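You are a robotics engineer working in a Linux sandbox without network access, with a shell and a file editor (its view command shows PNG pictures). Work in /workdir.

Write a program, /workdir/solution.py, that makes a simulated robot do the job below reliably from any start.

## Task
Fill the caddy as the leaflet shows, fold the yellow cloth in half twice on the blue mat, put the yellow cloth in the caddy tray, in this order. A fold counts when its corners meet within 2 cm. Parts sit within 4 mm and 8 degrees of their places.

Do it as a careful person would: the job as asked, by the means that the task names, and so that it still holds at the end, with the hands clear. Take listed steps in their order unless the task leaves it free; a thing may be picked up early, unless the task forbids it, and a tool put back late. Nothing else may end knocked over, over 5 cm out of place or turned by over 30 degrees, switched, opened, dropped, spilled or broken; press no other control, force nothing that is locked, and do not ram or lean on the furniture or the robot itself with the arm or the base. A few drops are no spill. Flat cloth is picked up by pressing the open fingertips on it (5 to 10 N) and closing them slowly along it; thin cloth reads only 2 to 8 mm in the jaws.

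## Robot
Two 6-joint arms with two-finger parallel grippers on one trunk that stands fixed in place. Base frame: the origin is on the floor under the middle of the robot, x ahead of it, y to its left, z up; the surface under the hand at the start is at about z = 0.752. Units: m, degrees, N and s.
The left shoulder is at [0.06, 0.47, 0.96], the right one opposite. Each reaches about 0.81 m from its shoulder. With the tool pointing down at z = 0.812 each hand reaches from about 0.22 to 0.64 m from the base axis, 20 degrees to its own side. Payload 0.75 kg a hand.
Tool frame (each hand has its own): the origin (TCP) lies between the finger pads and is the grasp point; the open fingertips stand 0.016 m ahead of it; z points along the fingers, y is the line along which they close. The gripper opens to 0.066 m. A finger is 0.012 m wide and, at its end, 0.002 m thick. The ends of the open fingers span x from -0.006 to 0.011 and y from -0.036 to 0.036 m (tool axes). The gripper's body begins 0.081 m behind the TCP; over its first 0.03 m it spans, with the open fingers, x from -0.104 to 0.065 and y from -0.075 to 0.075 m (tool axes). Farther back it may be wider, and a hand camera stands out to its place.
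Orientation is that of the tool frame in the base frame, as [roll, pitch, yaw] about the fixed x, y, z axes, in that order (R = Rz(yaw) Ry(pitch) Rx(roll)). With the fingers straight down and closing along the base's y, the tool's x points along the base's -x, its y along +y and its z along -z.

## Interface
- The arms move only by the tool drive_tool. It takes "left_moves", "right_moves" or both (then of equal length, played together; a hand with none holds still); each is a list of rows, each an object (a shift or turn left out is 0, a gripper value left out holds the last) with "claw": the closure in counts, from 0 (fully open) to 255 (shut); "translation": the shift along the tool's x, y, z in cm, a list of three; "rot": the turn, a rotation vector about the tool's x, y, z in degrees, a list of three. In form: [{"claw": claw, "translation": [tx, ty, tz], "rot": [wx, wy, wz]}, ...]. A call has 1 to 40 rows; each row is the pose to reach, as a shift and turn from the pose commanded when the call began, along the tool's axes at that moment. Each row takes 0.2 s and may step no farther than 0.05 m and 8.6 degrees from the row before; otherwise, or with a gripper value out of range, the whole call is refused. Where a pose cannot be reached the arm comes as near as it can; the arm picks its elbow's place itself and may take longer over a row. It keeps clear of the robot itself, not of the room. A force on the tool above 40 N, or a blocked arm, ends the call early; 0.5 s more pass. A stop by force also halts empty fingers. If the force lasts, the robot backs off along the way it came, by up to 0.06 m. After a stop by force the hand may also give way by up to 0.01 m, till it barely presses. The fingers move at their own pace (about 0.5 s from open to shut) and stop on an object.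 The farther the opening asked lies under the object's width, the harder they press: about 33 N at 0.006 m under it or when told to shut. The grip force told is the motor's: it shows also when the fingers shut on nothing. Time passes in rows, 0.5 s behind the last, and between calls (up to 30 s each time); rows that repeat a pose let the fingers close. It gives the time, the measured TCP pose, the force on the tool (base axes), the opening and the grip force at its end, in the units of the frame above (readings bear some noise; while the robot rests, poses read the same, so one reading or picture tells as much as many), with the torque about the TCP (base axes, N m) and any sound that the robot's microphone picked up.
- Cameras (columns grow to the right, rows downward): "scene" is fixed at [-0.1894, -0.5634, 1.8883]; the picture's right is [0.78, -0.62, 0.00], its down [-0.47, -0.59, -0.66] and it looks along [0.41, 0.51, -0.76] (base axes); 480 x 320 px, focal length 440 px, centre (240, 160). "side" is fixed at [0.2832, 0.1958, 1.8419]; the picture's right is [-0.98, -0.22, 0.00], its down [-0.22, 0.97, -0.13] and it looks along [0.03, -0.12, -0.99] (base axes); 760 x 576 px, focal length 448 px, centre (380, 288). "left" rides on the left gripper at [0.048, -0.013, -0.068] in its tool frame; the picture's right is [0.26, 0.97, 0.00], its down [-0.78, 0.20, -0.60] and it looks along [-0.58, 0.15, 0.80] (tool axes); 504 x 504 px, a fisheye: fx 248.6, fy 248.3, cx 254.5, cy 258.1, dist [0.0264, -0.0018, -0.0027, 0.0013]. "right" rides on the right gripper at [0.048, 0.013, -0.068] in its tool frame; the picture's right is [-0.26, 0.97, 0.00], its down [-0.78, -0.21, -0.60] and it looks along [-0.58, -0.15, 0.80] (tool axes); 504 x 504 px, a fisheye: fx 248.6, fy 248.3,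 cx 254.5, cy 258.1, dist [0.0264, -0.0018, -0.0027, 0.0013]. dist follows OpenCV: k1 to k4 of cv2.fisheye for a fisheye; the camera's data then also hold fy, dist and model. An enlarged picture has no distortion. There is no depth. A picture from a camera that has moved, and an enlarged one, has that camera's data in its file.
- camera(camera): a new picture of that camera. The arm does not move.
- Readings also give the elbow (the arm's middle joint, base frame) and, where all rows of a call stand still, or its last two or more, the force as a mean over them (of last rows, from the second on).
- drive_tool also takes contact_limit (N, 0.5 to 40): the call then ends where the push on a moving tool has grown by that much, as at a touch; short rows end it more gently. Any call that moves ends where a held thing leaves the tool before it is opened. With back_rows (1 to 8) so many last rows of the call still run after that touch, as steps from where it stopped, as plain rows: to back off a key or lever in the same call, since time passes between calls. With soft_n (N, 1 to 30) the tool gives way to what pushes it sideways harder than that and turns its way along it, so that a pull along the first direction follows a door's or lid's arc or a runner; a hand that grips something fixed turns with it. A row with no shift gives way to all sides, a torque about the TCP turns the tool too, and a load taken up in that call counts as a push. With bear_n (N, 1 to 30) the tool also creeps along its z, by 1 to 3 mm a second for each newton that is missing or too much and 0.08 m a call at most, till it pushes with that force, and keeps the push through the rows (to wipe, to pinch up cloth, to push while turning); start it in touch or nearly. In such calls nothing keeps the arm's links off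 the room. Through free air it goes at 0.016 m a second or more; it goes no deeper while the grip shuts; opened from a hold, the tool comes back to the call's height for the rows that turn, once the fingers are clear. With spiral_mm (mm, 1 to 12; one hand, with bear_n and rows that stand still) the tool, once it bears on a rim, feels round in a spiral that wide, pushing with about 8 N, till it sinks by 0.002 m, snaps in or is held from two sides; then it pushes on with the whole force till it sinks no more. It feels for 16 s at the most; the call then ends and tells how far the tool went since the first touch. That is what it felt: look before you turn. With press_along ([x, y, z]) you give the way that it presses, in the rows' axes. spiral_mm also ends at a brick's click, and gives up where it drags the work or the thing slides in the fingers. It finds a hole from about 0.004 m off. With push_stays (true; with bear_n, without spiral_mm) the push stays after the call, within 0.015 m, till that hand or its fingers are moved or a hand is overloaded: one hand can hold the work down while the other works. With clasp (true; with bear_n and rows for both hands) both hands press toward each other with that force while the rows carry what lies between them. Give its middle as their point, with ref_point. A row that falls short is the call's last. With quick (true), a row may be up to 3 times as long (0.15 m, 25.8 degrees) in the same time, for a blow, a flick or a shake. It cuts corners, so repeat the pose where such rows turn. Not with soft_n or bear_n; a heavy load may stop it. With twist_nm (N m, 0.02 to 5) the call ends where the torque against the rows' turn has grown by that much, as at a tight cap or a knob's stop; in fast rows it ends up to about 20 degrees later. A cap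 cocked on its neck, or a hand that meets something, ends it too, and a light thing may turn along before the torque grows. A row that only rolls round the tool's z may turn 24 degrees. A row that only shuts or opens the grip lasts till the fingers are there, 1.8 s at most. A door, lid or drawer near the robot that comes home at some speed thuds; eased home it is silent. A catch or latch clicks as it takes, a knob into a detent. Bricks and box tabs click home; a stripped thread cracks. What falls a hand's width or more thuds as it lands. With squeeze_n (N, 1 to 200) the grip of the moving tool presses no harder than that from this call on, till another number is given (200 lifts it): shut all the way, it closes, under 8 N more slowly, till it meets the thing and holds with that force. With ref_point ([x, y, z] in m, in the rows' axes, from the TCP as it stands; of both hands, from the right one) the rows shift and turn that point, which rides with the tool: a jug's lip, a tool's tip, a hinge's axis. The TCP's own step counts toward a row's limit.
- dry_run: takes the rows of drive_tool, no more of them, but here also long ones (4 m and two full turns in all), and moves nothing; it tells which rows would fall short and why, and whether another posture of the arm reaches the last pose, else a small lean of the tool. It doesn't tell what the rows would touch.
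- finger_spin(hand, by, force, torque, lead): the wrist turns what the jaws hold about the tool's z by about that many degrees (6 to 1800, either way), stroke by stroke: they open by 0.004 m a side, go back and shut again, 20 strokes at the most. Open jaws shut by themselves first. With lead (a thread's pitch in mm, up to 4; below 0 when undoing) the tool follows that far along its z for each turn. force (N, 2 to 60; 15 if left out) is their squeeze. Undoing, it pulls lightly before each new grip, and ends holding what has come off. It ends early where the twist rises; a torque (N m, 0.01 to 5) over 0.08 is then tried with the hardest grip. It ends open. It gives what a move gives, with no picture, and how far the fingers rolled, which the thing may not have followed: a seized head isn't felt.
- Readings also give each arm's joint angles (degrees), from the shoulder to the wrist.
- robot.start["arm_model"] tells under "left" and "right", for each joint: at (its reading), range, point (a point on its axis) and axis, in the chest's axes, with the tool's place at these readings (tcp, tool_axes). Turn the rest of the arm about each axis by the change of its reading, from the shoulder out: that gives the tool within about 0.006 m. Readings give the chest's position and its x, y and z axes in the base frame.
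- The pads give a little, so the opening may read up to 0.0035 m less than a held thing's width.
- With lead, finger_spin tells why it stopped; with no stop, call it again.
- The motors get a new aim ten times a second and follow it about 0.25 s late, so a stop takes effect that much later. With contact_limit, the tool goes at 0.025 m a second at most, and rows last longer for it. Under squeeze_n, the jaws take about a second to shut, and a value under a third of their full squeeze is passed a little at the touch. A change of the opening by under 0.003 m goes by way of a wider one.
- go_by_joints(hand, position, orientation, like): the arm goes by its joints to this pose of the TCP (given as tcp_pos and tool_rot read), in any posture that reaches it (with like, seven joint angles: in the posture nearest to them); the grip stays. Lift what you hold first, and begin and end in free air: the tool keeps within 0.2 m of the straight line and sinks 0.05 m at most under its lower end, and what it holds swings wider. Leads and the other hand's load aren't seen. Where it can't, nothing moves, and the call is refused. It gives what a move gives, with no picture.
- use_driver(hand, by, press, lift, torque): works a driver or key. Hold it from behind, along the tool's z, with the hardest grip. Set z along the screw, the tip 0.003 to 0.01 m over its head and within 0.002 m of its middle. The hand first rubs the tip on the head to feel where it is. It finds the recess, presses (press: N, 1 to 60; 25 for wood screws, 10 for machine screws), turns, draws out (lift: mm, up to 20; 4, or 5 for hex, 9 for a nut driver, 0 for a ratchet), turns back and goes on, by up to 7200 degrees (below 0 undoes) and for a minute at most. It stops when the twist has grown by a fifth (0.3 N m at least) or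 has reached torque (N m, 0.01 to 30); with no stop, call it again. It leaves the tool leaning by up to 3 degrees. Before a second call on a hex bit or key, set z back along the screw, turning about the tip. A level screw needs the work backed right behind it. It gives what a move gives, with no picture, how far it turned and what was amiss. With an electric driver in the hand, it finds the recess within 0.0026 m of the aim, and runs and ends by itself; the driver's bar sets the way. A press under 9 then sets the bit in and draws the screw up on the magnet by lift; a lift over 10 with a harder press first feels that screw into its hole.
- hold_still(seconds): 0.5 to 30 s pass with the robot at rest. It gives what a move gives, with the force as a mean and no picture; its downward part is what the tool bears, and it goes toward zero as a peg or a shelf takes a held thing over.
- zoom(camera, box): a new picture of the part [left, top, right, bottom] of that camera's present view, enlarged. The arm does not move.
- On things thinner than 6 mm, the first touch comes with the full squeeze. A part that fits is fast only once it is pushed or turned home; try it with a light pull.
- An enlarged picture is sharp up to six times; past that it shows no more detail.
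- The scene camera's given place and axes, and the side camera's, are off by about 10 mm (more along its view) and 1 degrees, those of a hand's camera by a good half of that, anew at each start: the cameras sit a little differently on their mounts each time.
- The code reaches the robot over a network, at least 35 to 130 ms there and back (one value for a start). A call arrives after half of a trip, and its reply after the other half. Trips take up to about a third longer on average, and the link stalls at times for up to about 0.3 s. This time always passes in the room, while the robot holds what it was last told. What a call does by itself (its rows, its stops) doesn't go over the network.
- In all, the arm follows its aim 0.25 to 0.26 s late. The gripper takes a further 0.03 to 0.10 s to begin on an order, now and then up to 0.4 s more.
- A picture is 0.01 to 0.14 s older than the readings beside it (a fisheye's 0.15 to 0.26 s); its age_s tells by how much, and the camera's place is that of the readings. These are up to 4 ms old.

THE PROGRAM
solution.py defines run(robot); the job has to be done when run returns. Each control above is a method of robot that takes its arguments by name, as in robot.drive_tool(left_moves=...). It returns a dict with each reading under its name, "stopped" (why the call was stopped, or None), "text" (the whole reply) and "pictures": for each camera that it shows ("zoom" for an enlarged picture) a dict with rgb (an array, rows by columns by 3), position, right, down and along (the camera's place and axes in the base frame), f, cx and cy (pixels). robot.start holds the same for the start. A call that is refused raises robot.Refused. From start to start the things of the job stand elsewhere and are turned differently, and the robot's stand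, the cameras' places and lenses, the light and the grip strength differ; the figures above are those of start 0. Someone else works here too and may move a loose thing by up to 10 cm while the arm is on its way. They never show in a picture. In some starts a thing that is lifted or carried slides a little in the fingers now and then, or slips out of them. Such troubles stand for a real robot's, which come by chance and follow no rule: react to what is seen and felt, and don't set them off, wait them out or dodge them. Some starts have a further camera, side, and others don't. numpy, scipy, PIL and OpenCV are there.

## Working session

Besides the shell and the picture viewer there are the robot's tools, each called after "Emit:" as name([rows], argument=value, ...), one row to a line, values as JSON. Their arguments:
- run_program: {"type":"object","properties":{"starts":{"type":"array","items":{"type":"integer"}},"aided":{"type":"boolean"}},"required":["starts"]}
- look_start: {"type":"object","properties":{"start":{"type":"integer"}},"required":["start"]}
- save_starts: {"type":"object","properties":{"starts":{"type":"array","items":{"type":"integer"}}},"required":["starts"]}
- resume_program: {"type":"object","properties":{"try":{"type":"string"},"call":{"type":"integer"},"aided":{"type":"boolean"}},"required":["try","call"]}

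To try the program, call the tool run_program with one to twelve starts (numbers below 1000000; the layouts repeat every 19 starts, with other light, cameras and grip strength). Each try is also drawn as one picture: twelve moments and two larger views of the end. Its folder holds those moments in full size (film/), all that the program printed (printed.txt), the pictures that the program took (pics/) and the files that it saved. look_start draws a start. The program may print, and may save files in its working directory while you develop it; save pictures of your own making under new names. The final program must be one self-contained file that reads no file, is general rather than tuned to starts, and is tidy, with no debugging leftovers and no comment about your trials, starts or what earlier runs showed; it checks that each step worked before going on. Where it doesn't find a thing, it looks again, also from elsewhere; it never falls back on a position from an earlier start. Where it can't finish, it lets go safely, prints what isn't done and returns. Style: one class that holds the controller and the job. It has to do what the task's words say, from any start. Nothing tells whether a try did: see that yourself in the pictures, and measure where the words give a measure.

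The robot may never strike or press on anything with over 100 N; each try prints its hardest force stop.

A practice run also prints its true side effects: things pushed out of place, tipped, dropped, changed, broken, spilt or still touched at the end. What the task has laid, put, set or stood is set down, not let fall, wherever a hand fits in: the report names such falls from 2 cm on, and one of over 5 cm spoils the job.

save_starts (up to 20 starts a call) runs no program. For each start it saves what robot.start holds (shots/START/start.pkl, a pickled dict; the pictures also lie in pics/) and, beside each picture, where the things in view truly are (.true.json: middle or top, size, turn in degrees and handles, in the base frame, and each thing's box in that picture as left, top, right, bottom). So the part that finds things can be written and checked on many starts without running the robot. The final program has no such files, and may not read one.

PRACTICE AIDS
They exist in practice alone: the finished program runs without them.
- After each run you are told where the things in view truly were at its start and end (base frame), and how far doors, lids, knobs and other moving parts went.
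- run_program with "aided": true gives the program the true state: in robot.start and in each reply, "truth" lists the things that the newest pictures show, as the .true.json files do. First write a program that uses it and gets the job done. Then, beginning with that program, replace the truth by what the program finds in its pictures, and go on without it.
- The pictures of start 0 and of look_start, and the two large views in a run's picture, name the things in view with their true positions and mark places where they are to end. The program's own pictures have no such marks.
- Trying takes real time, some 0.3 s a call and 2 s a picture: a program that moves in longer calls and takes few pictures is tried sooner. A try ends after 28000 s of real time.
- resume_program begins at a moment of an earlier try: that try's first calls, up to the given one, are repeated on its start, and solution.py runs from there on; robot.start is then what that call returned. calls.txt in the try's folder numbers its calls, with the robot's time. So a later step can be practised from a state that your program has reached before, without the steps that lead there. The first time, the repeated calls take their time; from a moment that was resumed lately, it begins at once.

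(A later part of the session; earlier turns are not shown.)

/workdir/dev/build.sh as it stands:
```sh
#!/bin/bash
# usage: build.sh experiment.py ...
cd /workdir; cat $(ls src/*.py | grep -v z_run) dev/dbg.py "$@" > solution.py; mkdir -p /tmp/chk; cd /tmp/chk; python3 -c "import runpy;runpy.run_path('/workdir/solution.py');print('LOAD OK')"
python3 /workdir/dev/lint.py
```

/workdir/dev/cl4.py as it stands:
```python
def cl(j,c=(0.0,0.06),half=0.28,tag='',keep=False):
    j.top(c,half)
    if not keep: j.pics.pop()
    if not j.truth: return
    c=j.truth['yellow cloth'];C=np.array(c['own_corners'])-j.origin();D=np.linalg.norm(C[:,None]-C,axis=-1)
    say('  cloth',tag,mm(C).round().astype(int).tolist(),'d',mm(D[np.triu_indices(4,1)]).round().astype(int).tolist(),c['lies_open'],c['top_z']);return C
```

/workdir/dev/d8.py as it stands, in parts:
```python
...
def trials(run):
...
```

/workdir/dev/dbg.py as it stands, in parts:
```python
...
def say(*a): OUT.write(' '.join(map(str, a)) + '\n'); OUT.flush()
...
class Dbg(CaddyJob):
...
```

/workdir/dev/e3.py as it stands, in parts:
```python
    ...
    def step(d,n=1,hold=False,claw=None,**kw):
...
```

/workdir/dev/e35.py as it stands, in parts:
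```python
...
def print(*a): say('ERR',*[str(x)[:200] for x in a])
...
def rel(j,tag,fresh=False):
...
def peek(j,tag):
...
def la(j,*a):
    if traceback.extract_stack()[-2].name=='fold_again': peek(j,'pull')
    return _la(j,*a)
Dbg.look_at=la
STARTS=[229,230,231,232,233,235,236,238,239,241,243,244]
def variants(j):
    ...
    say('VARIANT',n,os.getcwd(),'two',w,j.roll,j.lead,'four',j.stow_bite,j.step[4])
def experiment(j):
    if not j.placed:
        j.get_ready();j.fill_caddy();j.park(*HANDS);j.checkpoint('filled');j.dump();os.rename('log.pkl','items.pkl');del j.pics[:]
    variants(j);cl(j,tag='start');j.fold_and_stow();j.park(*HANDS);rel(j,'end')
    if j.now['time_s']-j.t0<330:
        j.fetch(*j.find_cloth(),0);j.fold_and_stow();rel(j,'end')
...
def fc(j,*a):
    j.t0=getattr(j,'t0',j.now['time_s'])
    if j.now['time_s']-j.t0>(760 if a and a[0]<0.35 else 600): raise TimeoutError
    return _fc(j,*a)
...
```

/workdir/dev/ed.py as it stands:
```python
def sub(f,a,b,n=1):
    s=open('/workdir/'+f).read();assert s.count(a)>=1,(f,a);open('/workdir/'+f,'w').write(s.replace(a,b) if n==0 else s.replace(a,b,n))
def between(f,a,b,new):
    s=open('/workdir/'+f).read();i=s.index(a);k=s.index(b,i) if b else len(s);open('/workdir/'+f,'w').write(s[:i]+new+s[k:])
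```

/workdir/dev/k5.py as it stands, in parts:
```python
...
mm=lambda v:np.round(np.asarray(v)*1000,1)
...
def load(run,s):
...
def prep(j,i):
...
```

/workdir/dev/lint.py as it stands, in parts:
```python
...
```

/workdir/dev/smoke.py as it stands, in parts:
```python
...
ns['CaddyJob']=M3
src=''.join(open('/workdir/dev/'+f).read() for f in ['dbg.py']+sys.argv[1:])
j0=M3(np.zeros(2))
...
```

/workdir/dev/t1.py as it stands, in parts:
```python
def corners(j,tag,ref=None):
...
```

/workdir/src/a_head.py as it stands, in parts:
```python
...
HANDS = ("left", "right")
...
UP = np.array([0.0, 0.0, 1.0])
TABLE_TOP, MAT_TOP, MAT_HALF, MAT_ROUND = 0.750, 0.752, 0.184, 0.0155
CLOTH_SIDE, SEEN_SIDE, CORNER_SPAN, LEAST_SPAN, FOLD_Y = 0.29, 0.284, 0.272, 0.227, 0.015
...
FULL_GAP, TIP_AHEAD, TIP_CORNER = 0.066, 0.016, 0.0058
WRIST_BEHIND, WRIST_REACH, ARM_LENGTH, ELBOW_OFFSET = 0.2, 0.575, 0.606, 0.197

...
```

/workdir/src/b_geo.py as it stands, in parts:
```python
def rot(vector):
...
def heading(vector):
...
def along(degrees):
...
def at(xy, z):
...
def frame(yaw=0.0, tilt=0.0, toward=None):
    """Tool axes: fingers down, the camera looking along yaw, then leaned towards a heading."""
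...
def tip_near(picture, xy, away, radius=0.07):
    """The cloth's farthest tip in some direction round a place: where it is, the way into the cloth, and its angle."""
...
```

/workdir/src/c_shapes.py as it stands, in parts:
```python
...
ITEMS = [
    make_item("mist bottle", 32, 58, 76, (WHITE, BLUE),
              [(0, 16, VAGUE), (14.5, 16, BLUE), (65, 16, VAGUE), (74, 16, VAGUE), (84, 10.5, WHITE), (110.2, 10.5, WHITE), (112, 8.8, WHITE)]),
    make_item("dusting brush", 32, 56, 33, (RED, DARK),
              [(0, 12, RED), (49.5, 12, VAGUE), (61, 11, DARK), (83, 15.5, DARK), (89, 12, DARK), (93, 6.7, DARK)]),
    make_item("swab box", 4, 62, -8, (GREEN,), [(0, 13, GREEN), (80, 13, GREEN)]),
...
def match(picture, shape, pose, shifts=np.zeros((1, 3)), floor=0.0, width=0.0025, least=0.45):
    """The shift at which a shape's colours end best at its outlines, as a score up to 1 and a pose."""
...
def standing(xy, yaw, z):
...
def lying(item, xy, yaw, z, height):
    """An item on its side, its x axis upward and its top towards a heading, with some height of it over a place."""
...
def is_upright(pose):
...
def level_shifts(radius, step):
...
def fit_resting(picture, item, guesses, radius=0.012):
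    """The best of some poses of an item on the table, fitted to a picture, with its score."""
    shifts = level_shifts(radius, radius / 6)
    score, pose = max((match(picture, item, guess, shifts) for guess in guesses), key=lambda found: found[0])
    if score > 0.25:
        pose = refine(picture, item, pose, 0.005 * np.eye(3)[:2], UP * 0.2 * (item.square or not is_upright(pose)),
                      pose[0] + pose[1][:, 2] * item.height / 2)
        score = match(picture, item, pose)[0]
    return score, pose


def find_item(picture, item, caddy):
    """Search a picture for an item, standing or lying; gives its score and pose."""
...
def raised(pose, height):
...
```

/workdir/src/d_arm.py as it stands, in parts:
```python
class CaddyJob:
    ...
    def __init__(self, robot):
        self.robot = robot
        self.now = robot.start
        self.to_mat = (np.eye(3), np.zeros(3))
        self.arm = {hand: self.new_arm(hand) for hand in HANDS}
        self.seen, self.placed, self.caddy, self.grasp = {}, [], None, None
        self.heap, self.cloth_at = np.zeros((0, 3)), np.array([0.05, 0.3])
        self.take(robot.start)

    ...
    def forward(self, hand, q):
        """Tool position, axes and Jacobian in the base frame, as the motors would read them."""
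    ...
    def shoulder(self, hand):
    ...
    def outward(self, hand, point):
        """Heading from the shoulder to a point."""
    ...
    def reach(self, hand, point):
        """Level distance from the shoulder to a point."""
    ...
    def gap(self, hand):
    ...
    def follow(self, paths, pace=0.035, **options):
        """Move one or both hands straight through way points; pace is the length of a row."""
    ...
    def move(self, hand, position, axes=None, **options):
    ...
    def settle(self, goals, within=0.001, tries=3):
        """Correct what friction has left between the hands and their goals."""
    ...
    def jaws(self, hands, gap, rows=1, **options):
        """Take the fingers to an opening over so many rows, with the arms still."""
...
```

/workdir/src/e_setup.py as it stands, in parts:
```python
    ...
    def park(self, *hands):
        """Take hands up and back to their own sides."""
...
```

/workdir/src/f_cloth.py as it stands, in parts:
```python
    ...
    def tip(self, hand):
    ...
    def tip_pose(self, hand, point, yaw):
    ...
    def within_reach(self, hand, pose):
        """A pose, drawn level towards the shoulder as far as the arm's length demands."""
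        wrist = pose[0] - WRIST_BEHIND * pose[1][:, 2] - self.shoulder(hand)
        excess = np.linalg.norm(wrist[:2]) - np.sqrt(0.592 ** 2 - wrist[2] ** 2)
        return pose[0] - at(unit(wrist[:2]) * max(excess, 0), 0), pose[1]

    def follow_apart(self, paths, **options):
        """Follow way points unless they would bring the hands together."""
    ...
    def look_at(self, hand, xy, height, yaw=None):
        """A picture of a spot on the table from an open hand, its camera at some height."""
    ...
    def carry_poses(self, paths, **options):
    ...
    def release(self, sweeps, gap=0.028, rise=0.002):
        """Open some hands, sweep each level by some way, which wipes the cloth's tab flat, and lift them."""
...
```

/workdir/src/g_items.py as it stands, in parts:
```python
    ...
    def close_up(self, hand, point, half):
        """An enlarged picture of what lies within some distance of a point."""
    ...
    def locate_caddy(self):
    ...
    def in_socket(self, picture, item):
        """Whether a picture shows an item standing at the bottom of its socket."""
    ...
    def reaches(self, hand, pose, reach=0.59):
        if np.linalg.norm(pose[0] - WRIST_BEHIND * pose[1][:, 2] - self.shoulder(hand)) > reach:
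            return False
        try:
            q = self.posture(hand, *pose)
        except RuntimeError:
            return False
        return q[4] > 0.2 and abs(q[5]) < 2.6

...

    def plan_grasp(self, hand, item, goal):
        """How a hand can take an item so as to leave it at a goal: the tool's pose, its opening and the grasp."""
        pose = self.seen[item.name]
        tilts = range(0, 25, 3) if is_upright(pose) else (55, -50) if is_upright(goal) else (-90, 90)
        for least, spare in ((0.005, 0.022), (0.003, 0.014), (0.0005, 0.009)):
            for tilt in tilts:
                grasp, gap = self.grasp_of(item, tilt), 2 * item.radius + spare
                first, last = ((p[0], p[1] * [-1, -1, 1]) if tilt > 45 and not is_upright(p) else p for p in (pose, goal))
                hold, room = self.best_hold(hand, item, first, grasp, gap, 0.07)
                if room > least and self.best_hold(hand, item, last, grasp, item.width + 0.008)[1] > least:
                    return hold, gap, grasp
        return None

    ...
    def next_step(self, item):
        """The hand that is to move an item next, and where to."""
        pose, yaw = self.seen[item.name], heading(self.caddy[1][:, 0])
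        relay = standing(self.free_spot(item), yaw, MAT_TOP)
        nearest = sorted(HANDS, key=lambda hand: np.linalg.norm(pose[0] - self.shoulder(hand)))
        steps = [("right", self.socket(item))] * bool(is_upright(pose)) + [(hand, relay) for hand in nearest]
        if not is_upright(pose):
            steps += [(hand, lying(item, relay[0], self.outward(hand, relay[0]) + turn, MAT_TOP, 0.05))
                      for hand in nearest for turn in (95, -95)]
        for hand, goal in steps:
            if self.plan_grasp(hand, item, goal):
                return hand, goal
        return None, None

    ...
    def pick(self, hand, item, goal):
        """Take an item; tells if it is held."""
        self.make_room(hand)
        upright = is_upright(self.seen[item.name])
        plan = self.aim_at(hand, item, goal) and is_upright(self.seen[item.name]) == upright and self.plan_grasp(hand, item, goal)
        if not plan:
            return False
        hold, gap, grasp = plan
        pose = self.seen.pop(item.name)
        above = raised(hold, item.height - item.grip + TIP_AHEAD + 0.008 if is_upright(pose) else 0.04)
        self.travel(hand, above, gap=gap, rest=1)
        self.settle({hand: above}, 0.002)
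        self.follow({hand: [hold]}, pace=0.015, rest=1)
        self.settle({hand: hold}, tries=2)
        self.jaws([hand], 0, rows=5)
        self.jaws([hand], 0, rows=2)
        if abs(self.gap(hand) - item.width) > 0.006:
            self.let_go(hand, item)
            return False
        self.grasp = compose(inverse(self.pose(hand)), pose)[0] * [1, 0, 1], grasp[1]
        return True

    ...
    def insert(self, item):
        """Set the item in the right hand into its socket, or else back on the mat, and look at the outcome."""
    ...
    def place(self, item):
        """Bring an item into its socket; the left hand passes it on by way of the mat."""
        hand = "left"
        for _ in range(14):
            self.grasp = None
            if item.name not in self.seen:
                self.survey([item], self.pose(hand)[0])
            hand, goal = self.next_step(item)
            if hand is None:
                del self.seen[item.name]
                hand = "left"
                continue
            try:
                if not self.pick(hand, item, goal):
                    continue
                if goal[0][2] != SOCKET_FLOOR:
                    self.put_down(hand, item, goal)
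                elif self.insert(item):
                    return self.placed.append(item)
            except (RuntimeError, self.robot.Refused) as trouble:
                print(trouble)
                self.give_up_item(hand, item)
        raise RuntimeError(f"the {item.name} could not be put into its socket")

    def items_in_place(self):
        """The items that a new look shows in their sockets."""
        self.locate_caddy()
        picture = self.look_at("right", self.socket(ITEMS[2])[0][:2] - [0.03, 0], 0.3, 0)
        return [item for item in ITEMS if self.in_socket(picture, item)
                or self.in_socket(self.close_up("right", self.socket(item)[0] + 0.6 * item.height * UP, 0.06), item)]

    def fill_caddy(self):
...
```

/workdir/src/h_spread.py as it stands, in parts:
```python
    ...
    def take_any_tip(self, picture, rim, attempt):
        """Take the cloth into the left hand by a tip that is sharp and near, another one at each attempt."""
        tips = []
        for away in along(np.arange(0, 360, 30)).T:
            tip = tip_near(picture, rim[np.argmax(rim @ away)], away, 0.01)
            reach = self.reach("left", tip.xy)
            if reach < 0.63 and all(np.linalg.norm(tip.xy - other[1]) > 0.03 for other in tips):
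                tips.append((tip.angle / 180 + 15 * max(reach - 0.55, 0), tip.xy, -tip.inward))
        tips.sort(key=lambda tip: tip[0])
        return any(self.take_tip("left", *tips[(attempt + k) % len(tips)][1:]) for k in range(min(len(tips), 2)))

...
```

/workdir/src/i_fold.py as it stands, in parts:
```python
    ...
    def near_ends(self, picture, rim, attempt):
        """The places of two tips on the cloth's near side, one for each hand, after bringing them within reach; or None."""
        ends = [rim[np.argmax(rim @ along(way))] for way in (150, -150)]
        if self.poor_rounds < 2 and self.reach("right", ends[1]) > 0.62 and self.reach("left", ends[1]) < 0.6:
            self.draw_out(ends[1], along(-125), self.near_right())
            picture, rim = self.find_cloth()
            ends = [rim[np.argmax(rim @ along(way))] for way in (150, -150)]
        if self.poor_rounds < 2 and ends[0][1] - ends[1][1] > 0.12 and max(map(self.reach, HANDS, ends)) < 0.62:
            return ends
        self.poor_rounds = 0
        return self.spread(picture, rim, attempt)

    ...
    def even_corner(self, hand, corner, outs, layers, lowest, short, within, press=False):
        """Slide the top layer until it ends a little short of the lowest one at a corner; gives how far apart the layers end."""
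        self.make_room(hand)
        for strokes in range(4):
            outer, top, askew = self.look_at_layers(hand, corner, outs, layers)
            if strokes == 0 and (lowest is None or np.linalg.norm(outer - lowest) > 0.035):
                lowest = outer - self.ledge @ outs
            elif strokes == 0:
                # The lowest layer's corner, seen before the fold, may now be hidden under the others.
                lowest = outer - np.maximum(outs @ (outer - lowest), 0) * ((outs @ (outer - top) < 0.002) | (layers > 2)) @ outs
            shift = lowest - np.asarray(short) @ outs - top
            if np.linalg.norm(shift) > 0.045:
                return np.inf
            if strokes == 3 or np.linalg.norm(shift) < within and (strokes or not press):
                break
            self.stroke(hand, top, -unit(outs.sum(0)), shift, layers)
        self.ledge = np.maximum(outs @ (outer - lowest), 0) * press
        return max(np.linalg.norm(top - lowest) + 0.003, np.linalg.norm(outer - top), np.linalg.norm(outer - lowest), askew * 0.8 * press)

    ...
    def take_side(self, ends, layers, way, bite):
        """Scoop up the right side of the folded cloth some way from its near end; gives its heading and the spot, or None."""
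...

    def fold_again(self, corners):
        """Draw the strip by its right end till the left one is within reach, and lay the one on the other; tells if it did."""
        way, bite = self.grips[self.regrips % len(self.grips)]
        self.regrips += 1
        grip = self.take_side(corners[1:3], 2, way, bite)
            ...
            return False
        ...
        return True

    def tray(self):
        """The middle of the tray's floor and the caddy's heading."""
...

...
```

View /workdir/v/a.png

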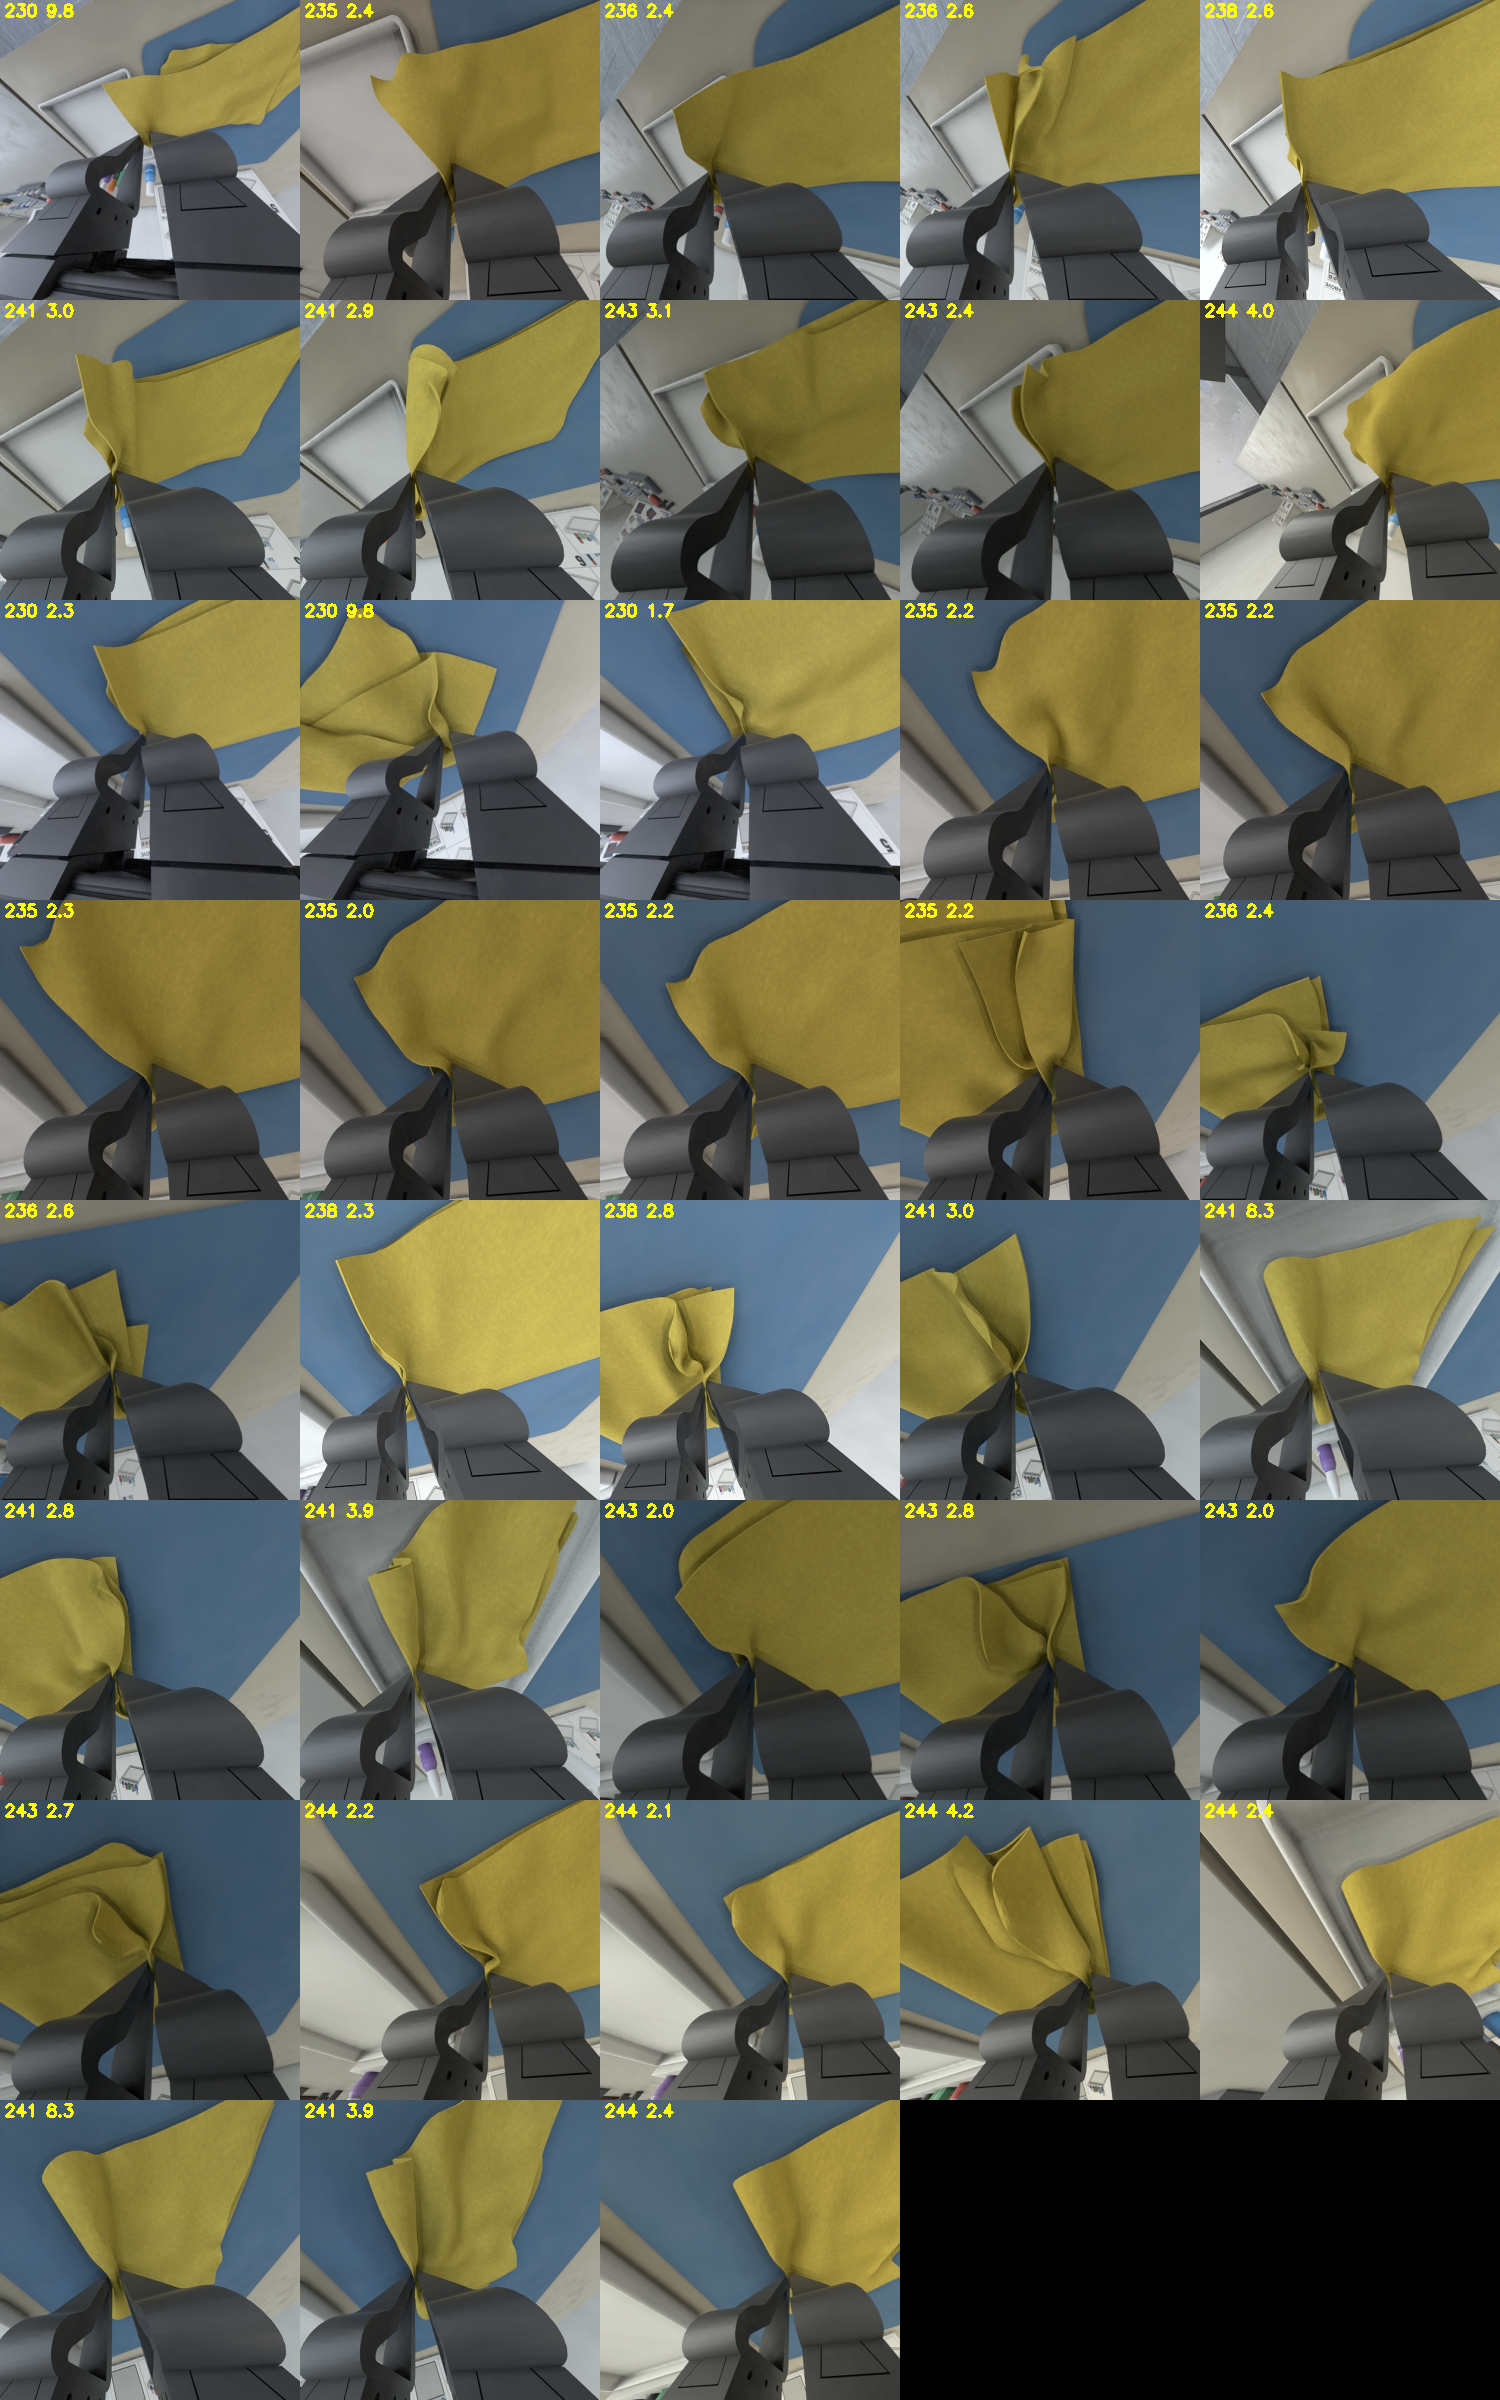

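```bash
cd /workdir && mkdir -p old/v8 && cp src/* old/v8/ && cat > /tmp/e.py <<'E'
import sys;sys.path.insert(0,'/workdir/dev')
from ed import sub
sub('src/c_shapes.py',"""    shifts = level_shifts(radius, radius / 6)
    score, pose = max((match(picture, item, guess, shifts) for guess in guesses), key=lambda found: found[0])
""","""    shifts, least = level_shifts(radius, radius / 6), 0.45 if is_upright(guesses[0]) else 0.7
    score, pose = max((match(picture, item, guess, shifts, least=least) for guess in guesses), key=lambda found: found[0])
""")
sub('src/c_shapes.py',"        score = match(picture, item, pose)[0]\n    return score, pose","        score = match(picture, item, pose, least=least)[0]\n    return score, pose")
sub('src/a_head.py',"WRIST_BEHIND, WRIST_REACH, ARM_LENGTH, ELBOW_OFFSET = 0.2, 0.575, 0.606, 0.197","WRIST_BEHIND, WRIST_REACH, ARM_LENGTH, ELBOW_OFFSET, TRUNK_ROOM = 0.2, 0.575, 0.606, 0.197, 0.235")
sub('src/g_items.py',"""        if np.linalg.norm(pose[0] - WRIST_BEHIND * pose[1][:, 2] - self.shoulder(hand)) > reach:
            return False
""","""        wrist = pose[0] - WRIST_BEHIND * pose[1][:, 2]
        if (np.linalg.norm(wrist - self.shoulder(hand)) > reach or np.linalg.norm((wrist - self.to_mat[1])[:2]) < TRUNK_ROOM
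                or any(np.linalg.norm(wrist - spot) < 0.02 for spot in self.balked)):
            return False
""")
sub('src/g_items.py','''    def plan_grasp(self, hand, item, goal):
        """How a hand can take an item so as to leave it at a goal: the tool's pose, its opening and the grasp."""
        pose = self.seen[item.name]
''','''    def plan_grasp(self, hand, item, goal, pose=None):
        """How a hand can take an item so as to leave it at a goal: the tool's pose, its opening and the grasp."""
        pose = pose or self.seen[item.name]
''')
sub('src/g_items.py',"""        if not is_upright(pose):
            steps += [(hand, lying(item, relay[0], self.outward(hand, relay[0]) + turn, MAT_TOP, 0.05))
                      for hand in nearest for turn in (95, -95)]
        for hand, goal in steps:
            if self.plan_grasp(hand, item, goal):
                return hand, goal
""","""        if not is_upright(pose):
            steps += [(hand, lying(item, relay[0], yaw, MAT_TOP, 0.05)) for hand in nearest for yaw in (50, -50, 80, -80, 110, -110, 20, -20)]
        for hand, goal in steps:
            if self.plan_grasp(hand, item, goal) and (is_upright(goal) or any(self.plan_grasp(h, item, relay, goal) for h in HANDS)):
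                return hand, goal
""")
sub('src/g_items.py',"""        self.settle({hand: hold}, tries=2)
        self.jaws([hand], 0, rows=5)
        self.jaws([hand], 0, rows=2)
""","""        self.settle({hand: hold}, tries=2)
        if np.linalg.norm(self.pose(hand)[0] - hold[0]) > 0.012:
            self.balked.append(hold[0] - WRIST_BEHIND * hold[1][:, 2])
        else:
            self.jaws([hand], 0, rows=5)
            self.jaws([hand], 0, rows=2)
""")
sub('src/g_items.py',"""        hand = "left"
        for _ in range(14):""","""        hand, self.balked = "left", []
        for _ in range(14):""")
sub('src/d_arm.py',"self.seen, self.placed, self.caddy, self.grasp = {}, [], None, None","self.seen, self.placed, self.balked, self.caddy, self.grasp = {}, [], [], None, None")
sub('src/g_items.py','''    def items_in_place(self):
        """The items that a new look shows in their sockets."""
        self.locate_caddy()
        picture = self.look_at("right", self.socket(ITEMS[2])[0][:2] - [0.03, 0], 0.3, 0)
        return [item for item in ITEMS if self.in_socket(picture, item)
                or self.in_socket(self.close_up("right", self.socket(item)[0] + 0.6 * item.height * UP, 0.06), item)]
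''','''    def seen_in_socket(self, item):
        """Whether a close look from one of several sides shows an item in its socket."""
        socket = self.socket(item)[0]
        for yaw in (0, 40, -30):
            self.look_at("right", socket[:2] - 0.01 * along(yaw), 0.27, yaw)
            if self.in_socket(self.close_up("right", socket + 0.6 * item.height * UP, 0.06), item):
                return True
        return False

    def items_in_place(self):
        """The items that a new look shows in their sockets."""
        self.locate_caddy()
        picture = self.look_at("right", self.socket(ITEMS[2])[0][:2] - [0.03, 0], 0.3, 0)
        return [item for item in ITEMS if self.in_socket(picture, item) or self.seen_in_socket(item)]
''')
sub('src/h_spread.py',"if reach < 0.63 and all(","if reach < 0.63 and tip.xy[0] > -0.2 and all(")
sub('src/i_fold.py',"""        if self.poor_rounds < 2 and self.reach("right", ends[1]) > 0.62""","""        if rim[:, 0].min() < -0.21:
            self.poor_rounds = 2
        if self.poor_rounds < 2 and self.reach("right", ends[1]) > 0.62""")
sub('src/i_fold.py',"""            if strokes == 0 and (lowest is None or np.linalg.norm(outer - lowest) > 0.035):
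                lowest = outer - self.ledge @ outs
""","""            if lowest is None:
                lowest = outer - self.ledge @ outs
            elif np.linalg.norm(outer - lowest) > 0.035:
                return np.inf
""")
E
python3 /tmp/e.py; cat > dev/k7.py <<'E'
from k5 import *
import time
for s in (229,233,231):
  j=load(45,s);j.caddy=standing(np.array([-0.038,-0.3092]),0,TABLE_TOP);j.heap=np.zeros((0,3));j.balked=[];base=j.to_mat[1].copy()
  for shift in ([0,0],[0.05,0.05],[0.05,-0.05],[-0.05,0.05],[-0.05,-0.05])[:5 if s==229 else 1]:
    j.to_mat=(j.to_mat[0],base+at(shift,0))
    for it in (ITEMS[0],ITEMS[3]):
      j.placed=ITEMS[:ITEMS.index(it)];row=[];t=time.time()
      for yaw in range(0,360,45):
        j.seen={it.name:lying(it,np.array([-0.13,-0.04]),yaw,MAT_TOP,0.05)};h,g=j.next_step(it)
        row.append('%s%s'%(h and h[0],'' if g is None else 'U' if is_upright(g) else int(round(heading(g[1][:,2])))))
      print(s,shift,it.name,row,'%.1fs'%((time.time()-t)/8),flush=True)
j=load(45,231);cad=standing(np.array([-0.0365,-0.309]),-0.24,TABLE_TOP)
for i in (7,8,15,22):
    sc,pose=find_item(prep(j,i),ITEMS[0],cad);print(i,sc,mm(pose[0]),is_upright(pose))
E
python3 dev/k7.py
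```

```text
229 [0, 0] mist bottle ['l50', 'lU', 'r50', 'r50', 'l50', 'lU', 'l50', 'rU'] 0.1s
229 [0, 0] lens pen ['l50', 'lU', 'r50', 'r50', 'l50', 'l50', 'l50', 'rU'] 0.1s
229 [0.05, 0.05] mist bottle ['rU', 'lU', 'r50', 'r50', 'r50', 'r-50', 'l50', 'rU'] 0.1s
229 [0.05, 0.05] lens pen ['rU', 'lU', 'r50', 'r50', 'r50', 'r-50', 'l50', 'rU'] 0.1s
229 [0.05, -0.05] mist bottle ['lU', 'lU', 'l50', 'l50', 'l50', 'l50', 'lU', 'rU'] 0.1s
229 [0.05, -0.05] lens pen ['lU', 'lU', 'l50', 'l50', 'l50', 'l50', 'l50', 'rU'] 0.1s
229 [-0.05, 0.05] mist bottle ['r50', 'r50', 'lU', 'rU', 'rU', 'r-50', 'r-50', 'rU'] 0.1s
229 [-0.05, 0.05] lens pen ['r50', 'r50', 'lU', 'rU', 'rU', 'r-50', 'r-50', 'rU'] 0.1s
229 [-0.05, -0.05] mist bottle ['l50', 'lU', 'l50', 'l50', 'lU', 'lU', 'rU', 'l50'] 0.1s
229 [-0.05, -0.05] lens pen ['l50', 'lU', 'l50', 'l50', 'lU', 'lU', 'rU', 'l50'] 0.1s
233 [0, 0] mist bottle ['l50', 'lU', 'r50', 'r50', 'l50', 'l50', 'l50', 'rU'] 0.1s
233 [0, 0] lens pen ['l50', 'lU', 'r50', 'r50', 'l50', 'l50', 'l50', 'rU'] 0.2s
231 [0, 0] mist bottle ['l50', 'lU', 'r50', 'r50', 'l50', 'lU', 'l50', 'rU'] 0.1s
231 [0, 0] lens pen ['l50', 'lU', 'r50', 'r50', 'l50', 'l50', 'l50', 'rU'] 0.1s
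7 0.6527657067090751 [-151.1  234.6  750. ] True
8 0.6691750247366037 [-150.5  233.9  750. ] True
15 0.6433516099356834 [-150.4  234.   750. ] True
22 0.6388236703916966 [-150.3  234.1  750. ] True
```

```bash
cd /workdir && cat > /tmp/e.py <<'E'
import sys,re;sys.path.insert(0,'/workdir/dev')
from ed import sub
T=open('/workdir/src/i_fold.py').read()
a=T.index('    def fold_again(');b=T.index('    def tray(')
T=T[:a]+'''    def turning_pose(self, point, yaw, share):
        """The right hand's pose in the second fold, twisted and leaned over so that the free far corner falls forward."""
        yaw += self.twist * share
        for roll in range(int(self.roll * (0.5 + share / 2)), 0, -3):
            for pitch in np.radians(range(22)):
                axes = rot([0, -pitch, 0]) @ frame(yaw, roll, -90)
                if np.linalg.norm(point - (WRIST_BEHIND + TIP_AHEAD) * axes[:, 2] - self.shoulder("right")) < WRIST_REACH + 0.008:
                    return point - TIP_AHEAD * axes[:, 2], axes
        return self.tip_pose("right", point, yaw)

    def lay_over(self, end, onward, yaw):
        path = [self.turning_pose(end + at(-short * onward, height), yaw, share) for short, height, share in (
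            (0.125, 0.105, 1), (0.07, 0.062, 0.7), (0.025, 0.022, 0.2), (0, 0, 0))]
        self.carry_poses({"right": path}, pace=0.025, rest=1)
        self.settle({"right": path[-1]}, 0.002, 2)
        return path

    def fold_again(self, corners):
        """Draw the strip by its right end till the left one is within reach, and lay the one on the other; tells if it did."""
        way, bite = self.grips[self.regrips % len(self.grips)]
        self.regrips += 1
        grip = self.take_side(corners[1:3], 2, way, bite)
        if not grip or not 0.00195 < self.gap("right") < 0.0065:
            self.follow({"right": [raised(self.pose("right"), -0.01)]}, pace=0.008)
            self.release({"right": np.array([0, -0.03])}, 0.024, 0)
            return False
        (first, spot), yaw, tab = grip, self.yaw("right"), bite - 0.008
        pull = np.array([0, -0.013 - corners[0, 1]])
        start = at(spot + (bite - self.slip) * along(first + 90), MAT_TOP)
        self.carry_poses({"right": [self.turning_pose(start + at(shift, height), yaw, share) for shift, height, share in (
            (0.15 * pull, 0.06, 0.5), (pull + [0, 0.046], 0.1, 1))]}, pace=0.02, rest=1)
        ends = corners[[0, 3]] + pull
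        picture = self.look_at("left", ends.mean(0) + [0, 0.03], 0.2, 0)
        near, far = (tip_near(picture, xy, along(first + turn), 0.06).xy for xy, turn in zip(ends, (135, 45)))
        self.park("left")
        last = heading(far - near)
        onward = along(last + 90)
        self.lay_over(at(near + (way - 0.003) * along(last) - tab * onward, MAT_TOP + 0.012), onward, yaw + last - first)
        self.release({"right": (tab + 0.014) * onward}, 0.024, 0.003)
        self.cloth_at, self.lowest = (near + far) / 2 - CLOTH_SIDE / 4 * onward, near + 0.002 * along(last + 135)
        return True

'''+T[b:]
open('/workdir/src/i_fold.py','w').write(T)
T=open('/workdir/dev/e35.py').read()
a=T.index('STARTS=[');b=T.index('def experiment')
T=T[:a]+'''STARTS=[245,246,247,249,250,251,252,253,254,256,258,259]
TRIALS=[(45,0),(45,35),(0,35),(70,20),(25,20),(0,0)]
def variants(j):
    m=re.search(r'start(\\d+)',os.getcwd());n=int(m.group(1));k=STARTS.index(n) if n in STARTS else n%12
    w=[0.036,0.047][k%2];j.grips=[(w,0.027),(w+0.005,0.029),(w-0.005,0.031)];j.lead=0.006;j.step={1:0.002,2:0.002,4:[0.004,0.0055][k//3%2]};j.inset=0.012;j.stow_bite=[0.018,0.021][(k+k//2+k//4)%2]
    j.trials=[TRIALS[i] for i in [(0,5,2,1),(1,5,3,0),(2,5,4,1),(3,5,2,4),(4,5,1,2),(1,2,5,3)][k//2]];j.twist,j.roll=j.trials[0]
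    say('VARIANT',n,os.getcwd(),'two',w,*j.trials,'four',j.stow_bite,j.step[4])
_lv=Dbg.lay_over
def lv(j,end,onward,yaw):
    back=j.tip('right');j.move('left',np.array([-0.08,0.17,0.91]),frame(-90,42),rest=1)
    for k,(j.twist,j.roll) in enumerate(j.trials):
        if k: j.carry_poses({'right':path[-2::-1]+[j.turning_pose(back,yaw,1)]},pace=0.025,rest=2)
        path=_lv(j,end,onward,yaw);j.close_up('left',end+[0.02,-0.02,0],0.11);n=len(j.pics)-1
        say('%6.1f peek trial -> 0 p%d'%(j.now['time_s'],n),'TRIAL',j.twist,j.roll,mm(j.pose('right')[1][:,2]).round());j.pics[n]['label']='%d %d'%(j.twist,j.roll);j.pics[n]['end']=end;rel(j,'_trial',True)
    j.twist,j.roll=j.trials[0];j.park('left')
Dbg.lay_over=lv
'''+T[b:]
T=T.replace("(760 if a and a[0]<0.35 else 600)","(640 if a and a[0]<0.35 else 480)").replace("<330:","<340:")
T=T.replace("    if traceback.extract_stack()[-2].name=='fold_again': peek(j,'pull')\n","")
open('/workdir/dev/e36.py','w').write(T)
E
python3 /tmp/e.py; cat dev/mock2.py | head -60; dev/build.sh dev/cl4.py dev/e36.py
```

```text
from mock import *
CaddyJob.attempts=7;CaddyJob.lead=0.006;CaddyJob.roll=25;CaddyJob.ledge=np.zeros(2);CaddyJob.grips=[(0.072,0.027)];CaddyJob.force={2:10,4:5};CaddyJob.inset=0.016;CaddyJob.neat=0.03;CaddyJob.stow_bite=0.03;CaddyJob.step={1:0.002,2:0.002,4:0.004};CaddyJob.iron=0;CaddyJob.profile=[(-0.17,0.06),(-0.11,0.04),(-0.03,0.018),(0,0)]
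class M2(Mock):
    robot=SimpleNamespace(Refused=KeyError)
    def drive(s,paths,*a,**k):
        r=super().drive(paths,*a,**k);s.low('apart',hands_apart(s.pose('left'),s.pose('right')));return r
    def draw_out(s,xy,away,goal):
        super().draw_out(xy,away,goal);w=55 if goal[1]<0.05 else -30;B=goal-0.016*along(w);s.poly=B+np.array([[0,0],0.29*along(w-22),0.36*along(w),0.16*along(w+45)]) if xy[1]>0.2 or w>0 else np.array([B,B+0.29*along(-56),[0.1,0.0],[0.04,0.2]])
    def low(s,k,v):
        if v<s.worst.get(k,(9e9,))[0]: s.worst[k]=(round(float(v),3),'.'.join(dict.fromkeys(f.name for f in traceback.extract_stack()[2:-1] if f.name not in('drive','play','follow','follow_apart','carry_poses','<genexpr>'))))
    def fold_once(s,e):
        r=super().fold_once(e);s.poly=rect(-0.142,0.003 if r else 0.085,FOLD_Y-0.145,FOLD_Y+0.145,s.skew);return r
    def fold_again(s,c):
        s.pulled=max(s.shoulder('right')[1]+0.52,-0.012);r=super().fold_again(c)
        if r: s.poly=rect(-0.142,0.003,s.pulled-0.145,s.pulled,s.skew)
        return r
    def take_side(s,e,l,*a):
        r=super().take_side(e,l,*a);s.calls=getattr(s,'calls',0)+1
        if l==2 and s.calls>1: s.now['right_finger_gap']=0.003;s.poly=rect(-0.142,0.003,s.pulled-0.2,s.pulled,s.skew)
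        return r
    def look_at_layers(s,*a):
        o,t,k=super().look_at_layers(*a);s.looks=getattr(s,'looks',0)+1;return o,t+(s.looks%2)*np.array([0.006,-0.01]),k
    def locate_caddy(s):
        s.make_room('right');return s.look_at('right',np.array([-0.03,-0.27]),0.38,40)
    def stow(s,c):
        super().stow(c);s.poly=rect(-0.1375,0.0075,-0.3825,-0.2375)
    def hanging_length(s):
        s.move("right",np.array([-0.17,-0.36,0.92]),frame(70,20),rest=2,gap=FULL_GAP);T=s.shoulder('right')[:2]+[0.31,0.44];s.poly=T+np.array([[0,0],0.07*along(30),0.3*along(65),0.3*along(80),0.07*along(115)]);return s.drop
    def trail(s,y,span,drop,end):
        CaddyJob.trail(s,y,span,drop,end);s.poly=np.array([[-0.08,y],[0.05,y-0.17],[0.05,y+0.17]]) if drop<0.25 else rect(end-0.242,end+0.05,y-0.145,y+0.145,s.skew)
    def put_cloth_down(s):
        print("  in",[f.name for f in traceback.extract_tb(sys.exc_info()[2])][:5]);super().put_cloth_down()
if __name__=='__main__':
  for shift,drop,skew in(((0,0),0.36,4),((0,0.05),0.4,-4),((-0.05,-0.05),0.3,5),((-0.05,0.05),0.39,0)):
    for what in 'fs':
      j=M2(np.array(shift));j.robot=M2.robot;j.drop=drop;j.skew=skew;j.cloth_at=np.array([0.05,0.3])
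      try:
        j.poly=np.array([[0,0.376],[0.008,0.272],[0.193,0.209],[0.197,0.414]])
        if what=='f': j.fold_and_stow()
        else: j.poor_rounds=j.good_rounds=0;j.fold_once(j.spread(*j.find_cloth(),0))
        print('ok',what,round(j.t))
      except Exception as e: print("FAIL",e,[f.name for f in traceback.extract_tb(sys.exc_info()[2])][:6])
      print(shift,{k:v for k,v in j.worst.items() if v[0]<dict(room=0.004,apart=0.02,J6=12,J7=25).get(k,0.003)})
LOAD OK
name? glob 1879
```

```bash
cd /workdir && sed -i 's/s.pulled=max(s.shoulder(.right.)\[1\]+0.52,-0.012)/s.pulled=-0.013/; s/CaddyJob.roll=25/CaddyJob.roll=35;CaddyJob.twist=70;CaddyJob.balked=[]/; s/CaddyJob.grips=\[(0.072,0.027)\]/CaddyJob.grips=[(0.04,0.027)]/' dev/mock2.py && python3 dev/mock2.py; N=99999 python3 dev/smoke.py cl4.py e36.py 2>&1 | tail -25 | cut -c1-220
```

```text
FAIL the cloth does not lie folded twice in the tray ['<module>', 'fold_and_stow']
(0, 0) {}
ok s 135
(0, 0) {}
FAIL the cloth does not lie folded twice in the tray ['<module>', 'fold_and_stow']
(0, 0.05) {'room': (0.002, 'fold_once.lay_down.carry')}
ok s 133
(0, 0.05) {'room': (0.002, 'fold_once.lay_down.carry')}
FAIL the cloth does not lie folded twice in the tray ['<module>', 'fold_and_stow']
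(-0.05, -0.05) {'apart': (0.011, 'fold_once.stretch.carry')}
ok s 137
(-0.05, -0.05) {'apart': (0.011, 'fold_once.stretch.carry')}
FAIL the cloth does not lie folded twice in the tray ['<module>', 'fold_and_stow']
(-0.05, 0.05) {}
ok s 133
(-0.05, 0.05) {}
REL _grip (12,0,2) (0,-11,7) (2,13,17) max 26
 563.2 peek end -> 0 p73
REL _held (12,0,2) (0,-11,7) (2,13,17) max 26
  cloth stow [[-138, -238, 753], [-126, -238, 755], [-138, -248, 760], [-136, -224, 770]] d [12, 13, 22, 17, 22, 26] 0 0
REL stow (12,0,2) (0,-11,7) (2,13,17) max 26
 567.4 peek whole2 -> 0 p75
REL raw (12,0,2) (0,-11,7) (2,13,17) max 26
 569.4 shots raw -> 0 p78
SEEN r [6, 10] 0
 576.6 stroke right -> [-2, 6] p78
REL raw (12,0,2) (0,-11,7) (2,13,17) max 26
 579.2 shots raw -> 0 p80
SEEN r [0, 0] 0
 579.2 even_corner right -> 3 p80
 579.2 folded -> (True, [143.0, 145.0, 138.0, 146.0], 0.0) p80
  cloth end [[-138, -238, 753], [-126, -238, 755], [-138, -248, 760], [-136, -224, 770]] d [12, 13, 22, 17, 22, 26] 0 0
REL end (12,0,2) (0,-11,7) (2,13,17) max 26
ERR x
{'step': (0.015, 'fold_and_stow.fc.find_cloth.la.look_at.travel'), 'turn': (2.106, 'fold_and_stow.f.fold_again.lv.move'), 'J6': (34.048, 'fold_and_stow.f.fold_once.take_ends.take_tip.scoop'), 'J7': (51.675, 'fold_and_sto
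^
  File "/workdir/dev/smoke.py", line 35, in drive_tool
    def drive_tool(s,**k): raise SystemError('first move')
                           ^^^^^^^^^^^^^^^^^^^^^^^^^^^^^^^
SystemError: first move
```

```bash
cd /workdir && sed -i "s/        if l==2 and s.calls>1: s.now/        if l==2 and s.calls==1: s.now['right_finger_gap']=0.0017\n        if l==2 and s.calls>1: s.now/" dev/mock2.py && python3 dev/mock2.py 2>&1 | cut -c1-200; dev/build.sh dev/cl4.py dev/e36.py
```

```text
ok f 329
(0, 0) {}
ok s 135
(0, 0) {}
ok f 379
(0, 0.05) {'room': (0.002, 'fold_once.lay_down.carry')}
ok s 133
(0, 0.05) {'room': (0.002, 'fold_once.lay_down.carry')}
ok f 328
(-0.05, -0.05) {'apart': (0.011, 'fold_once.stretch.carry')}
ok s 137
(-0.05, -0.05) {'apart': (0.011, 'fold_once.stretch.carry')}
ok f 328
(-0.05, 0.05) {}
ok s 133
(-0.05, 0.05) {}
LOAD OK
name? glob 1879
```

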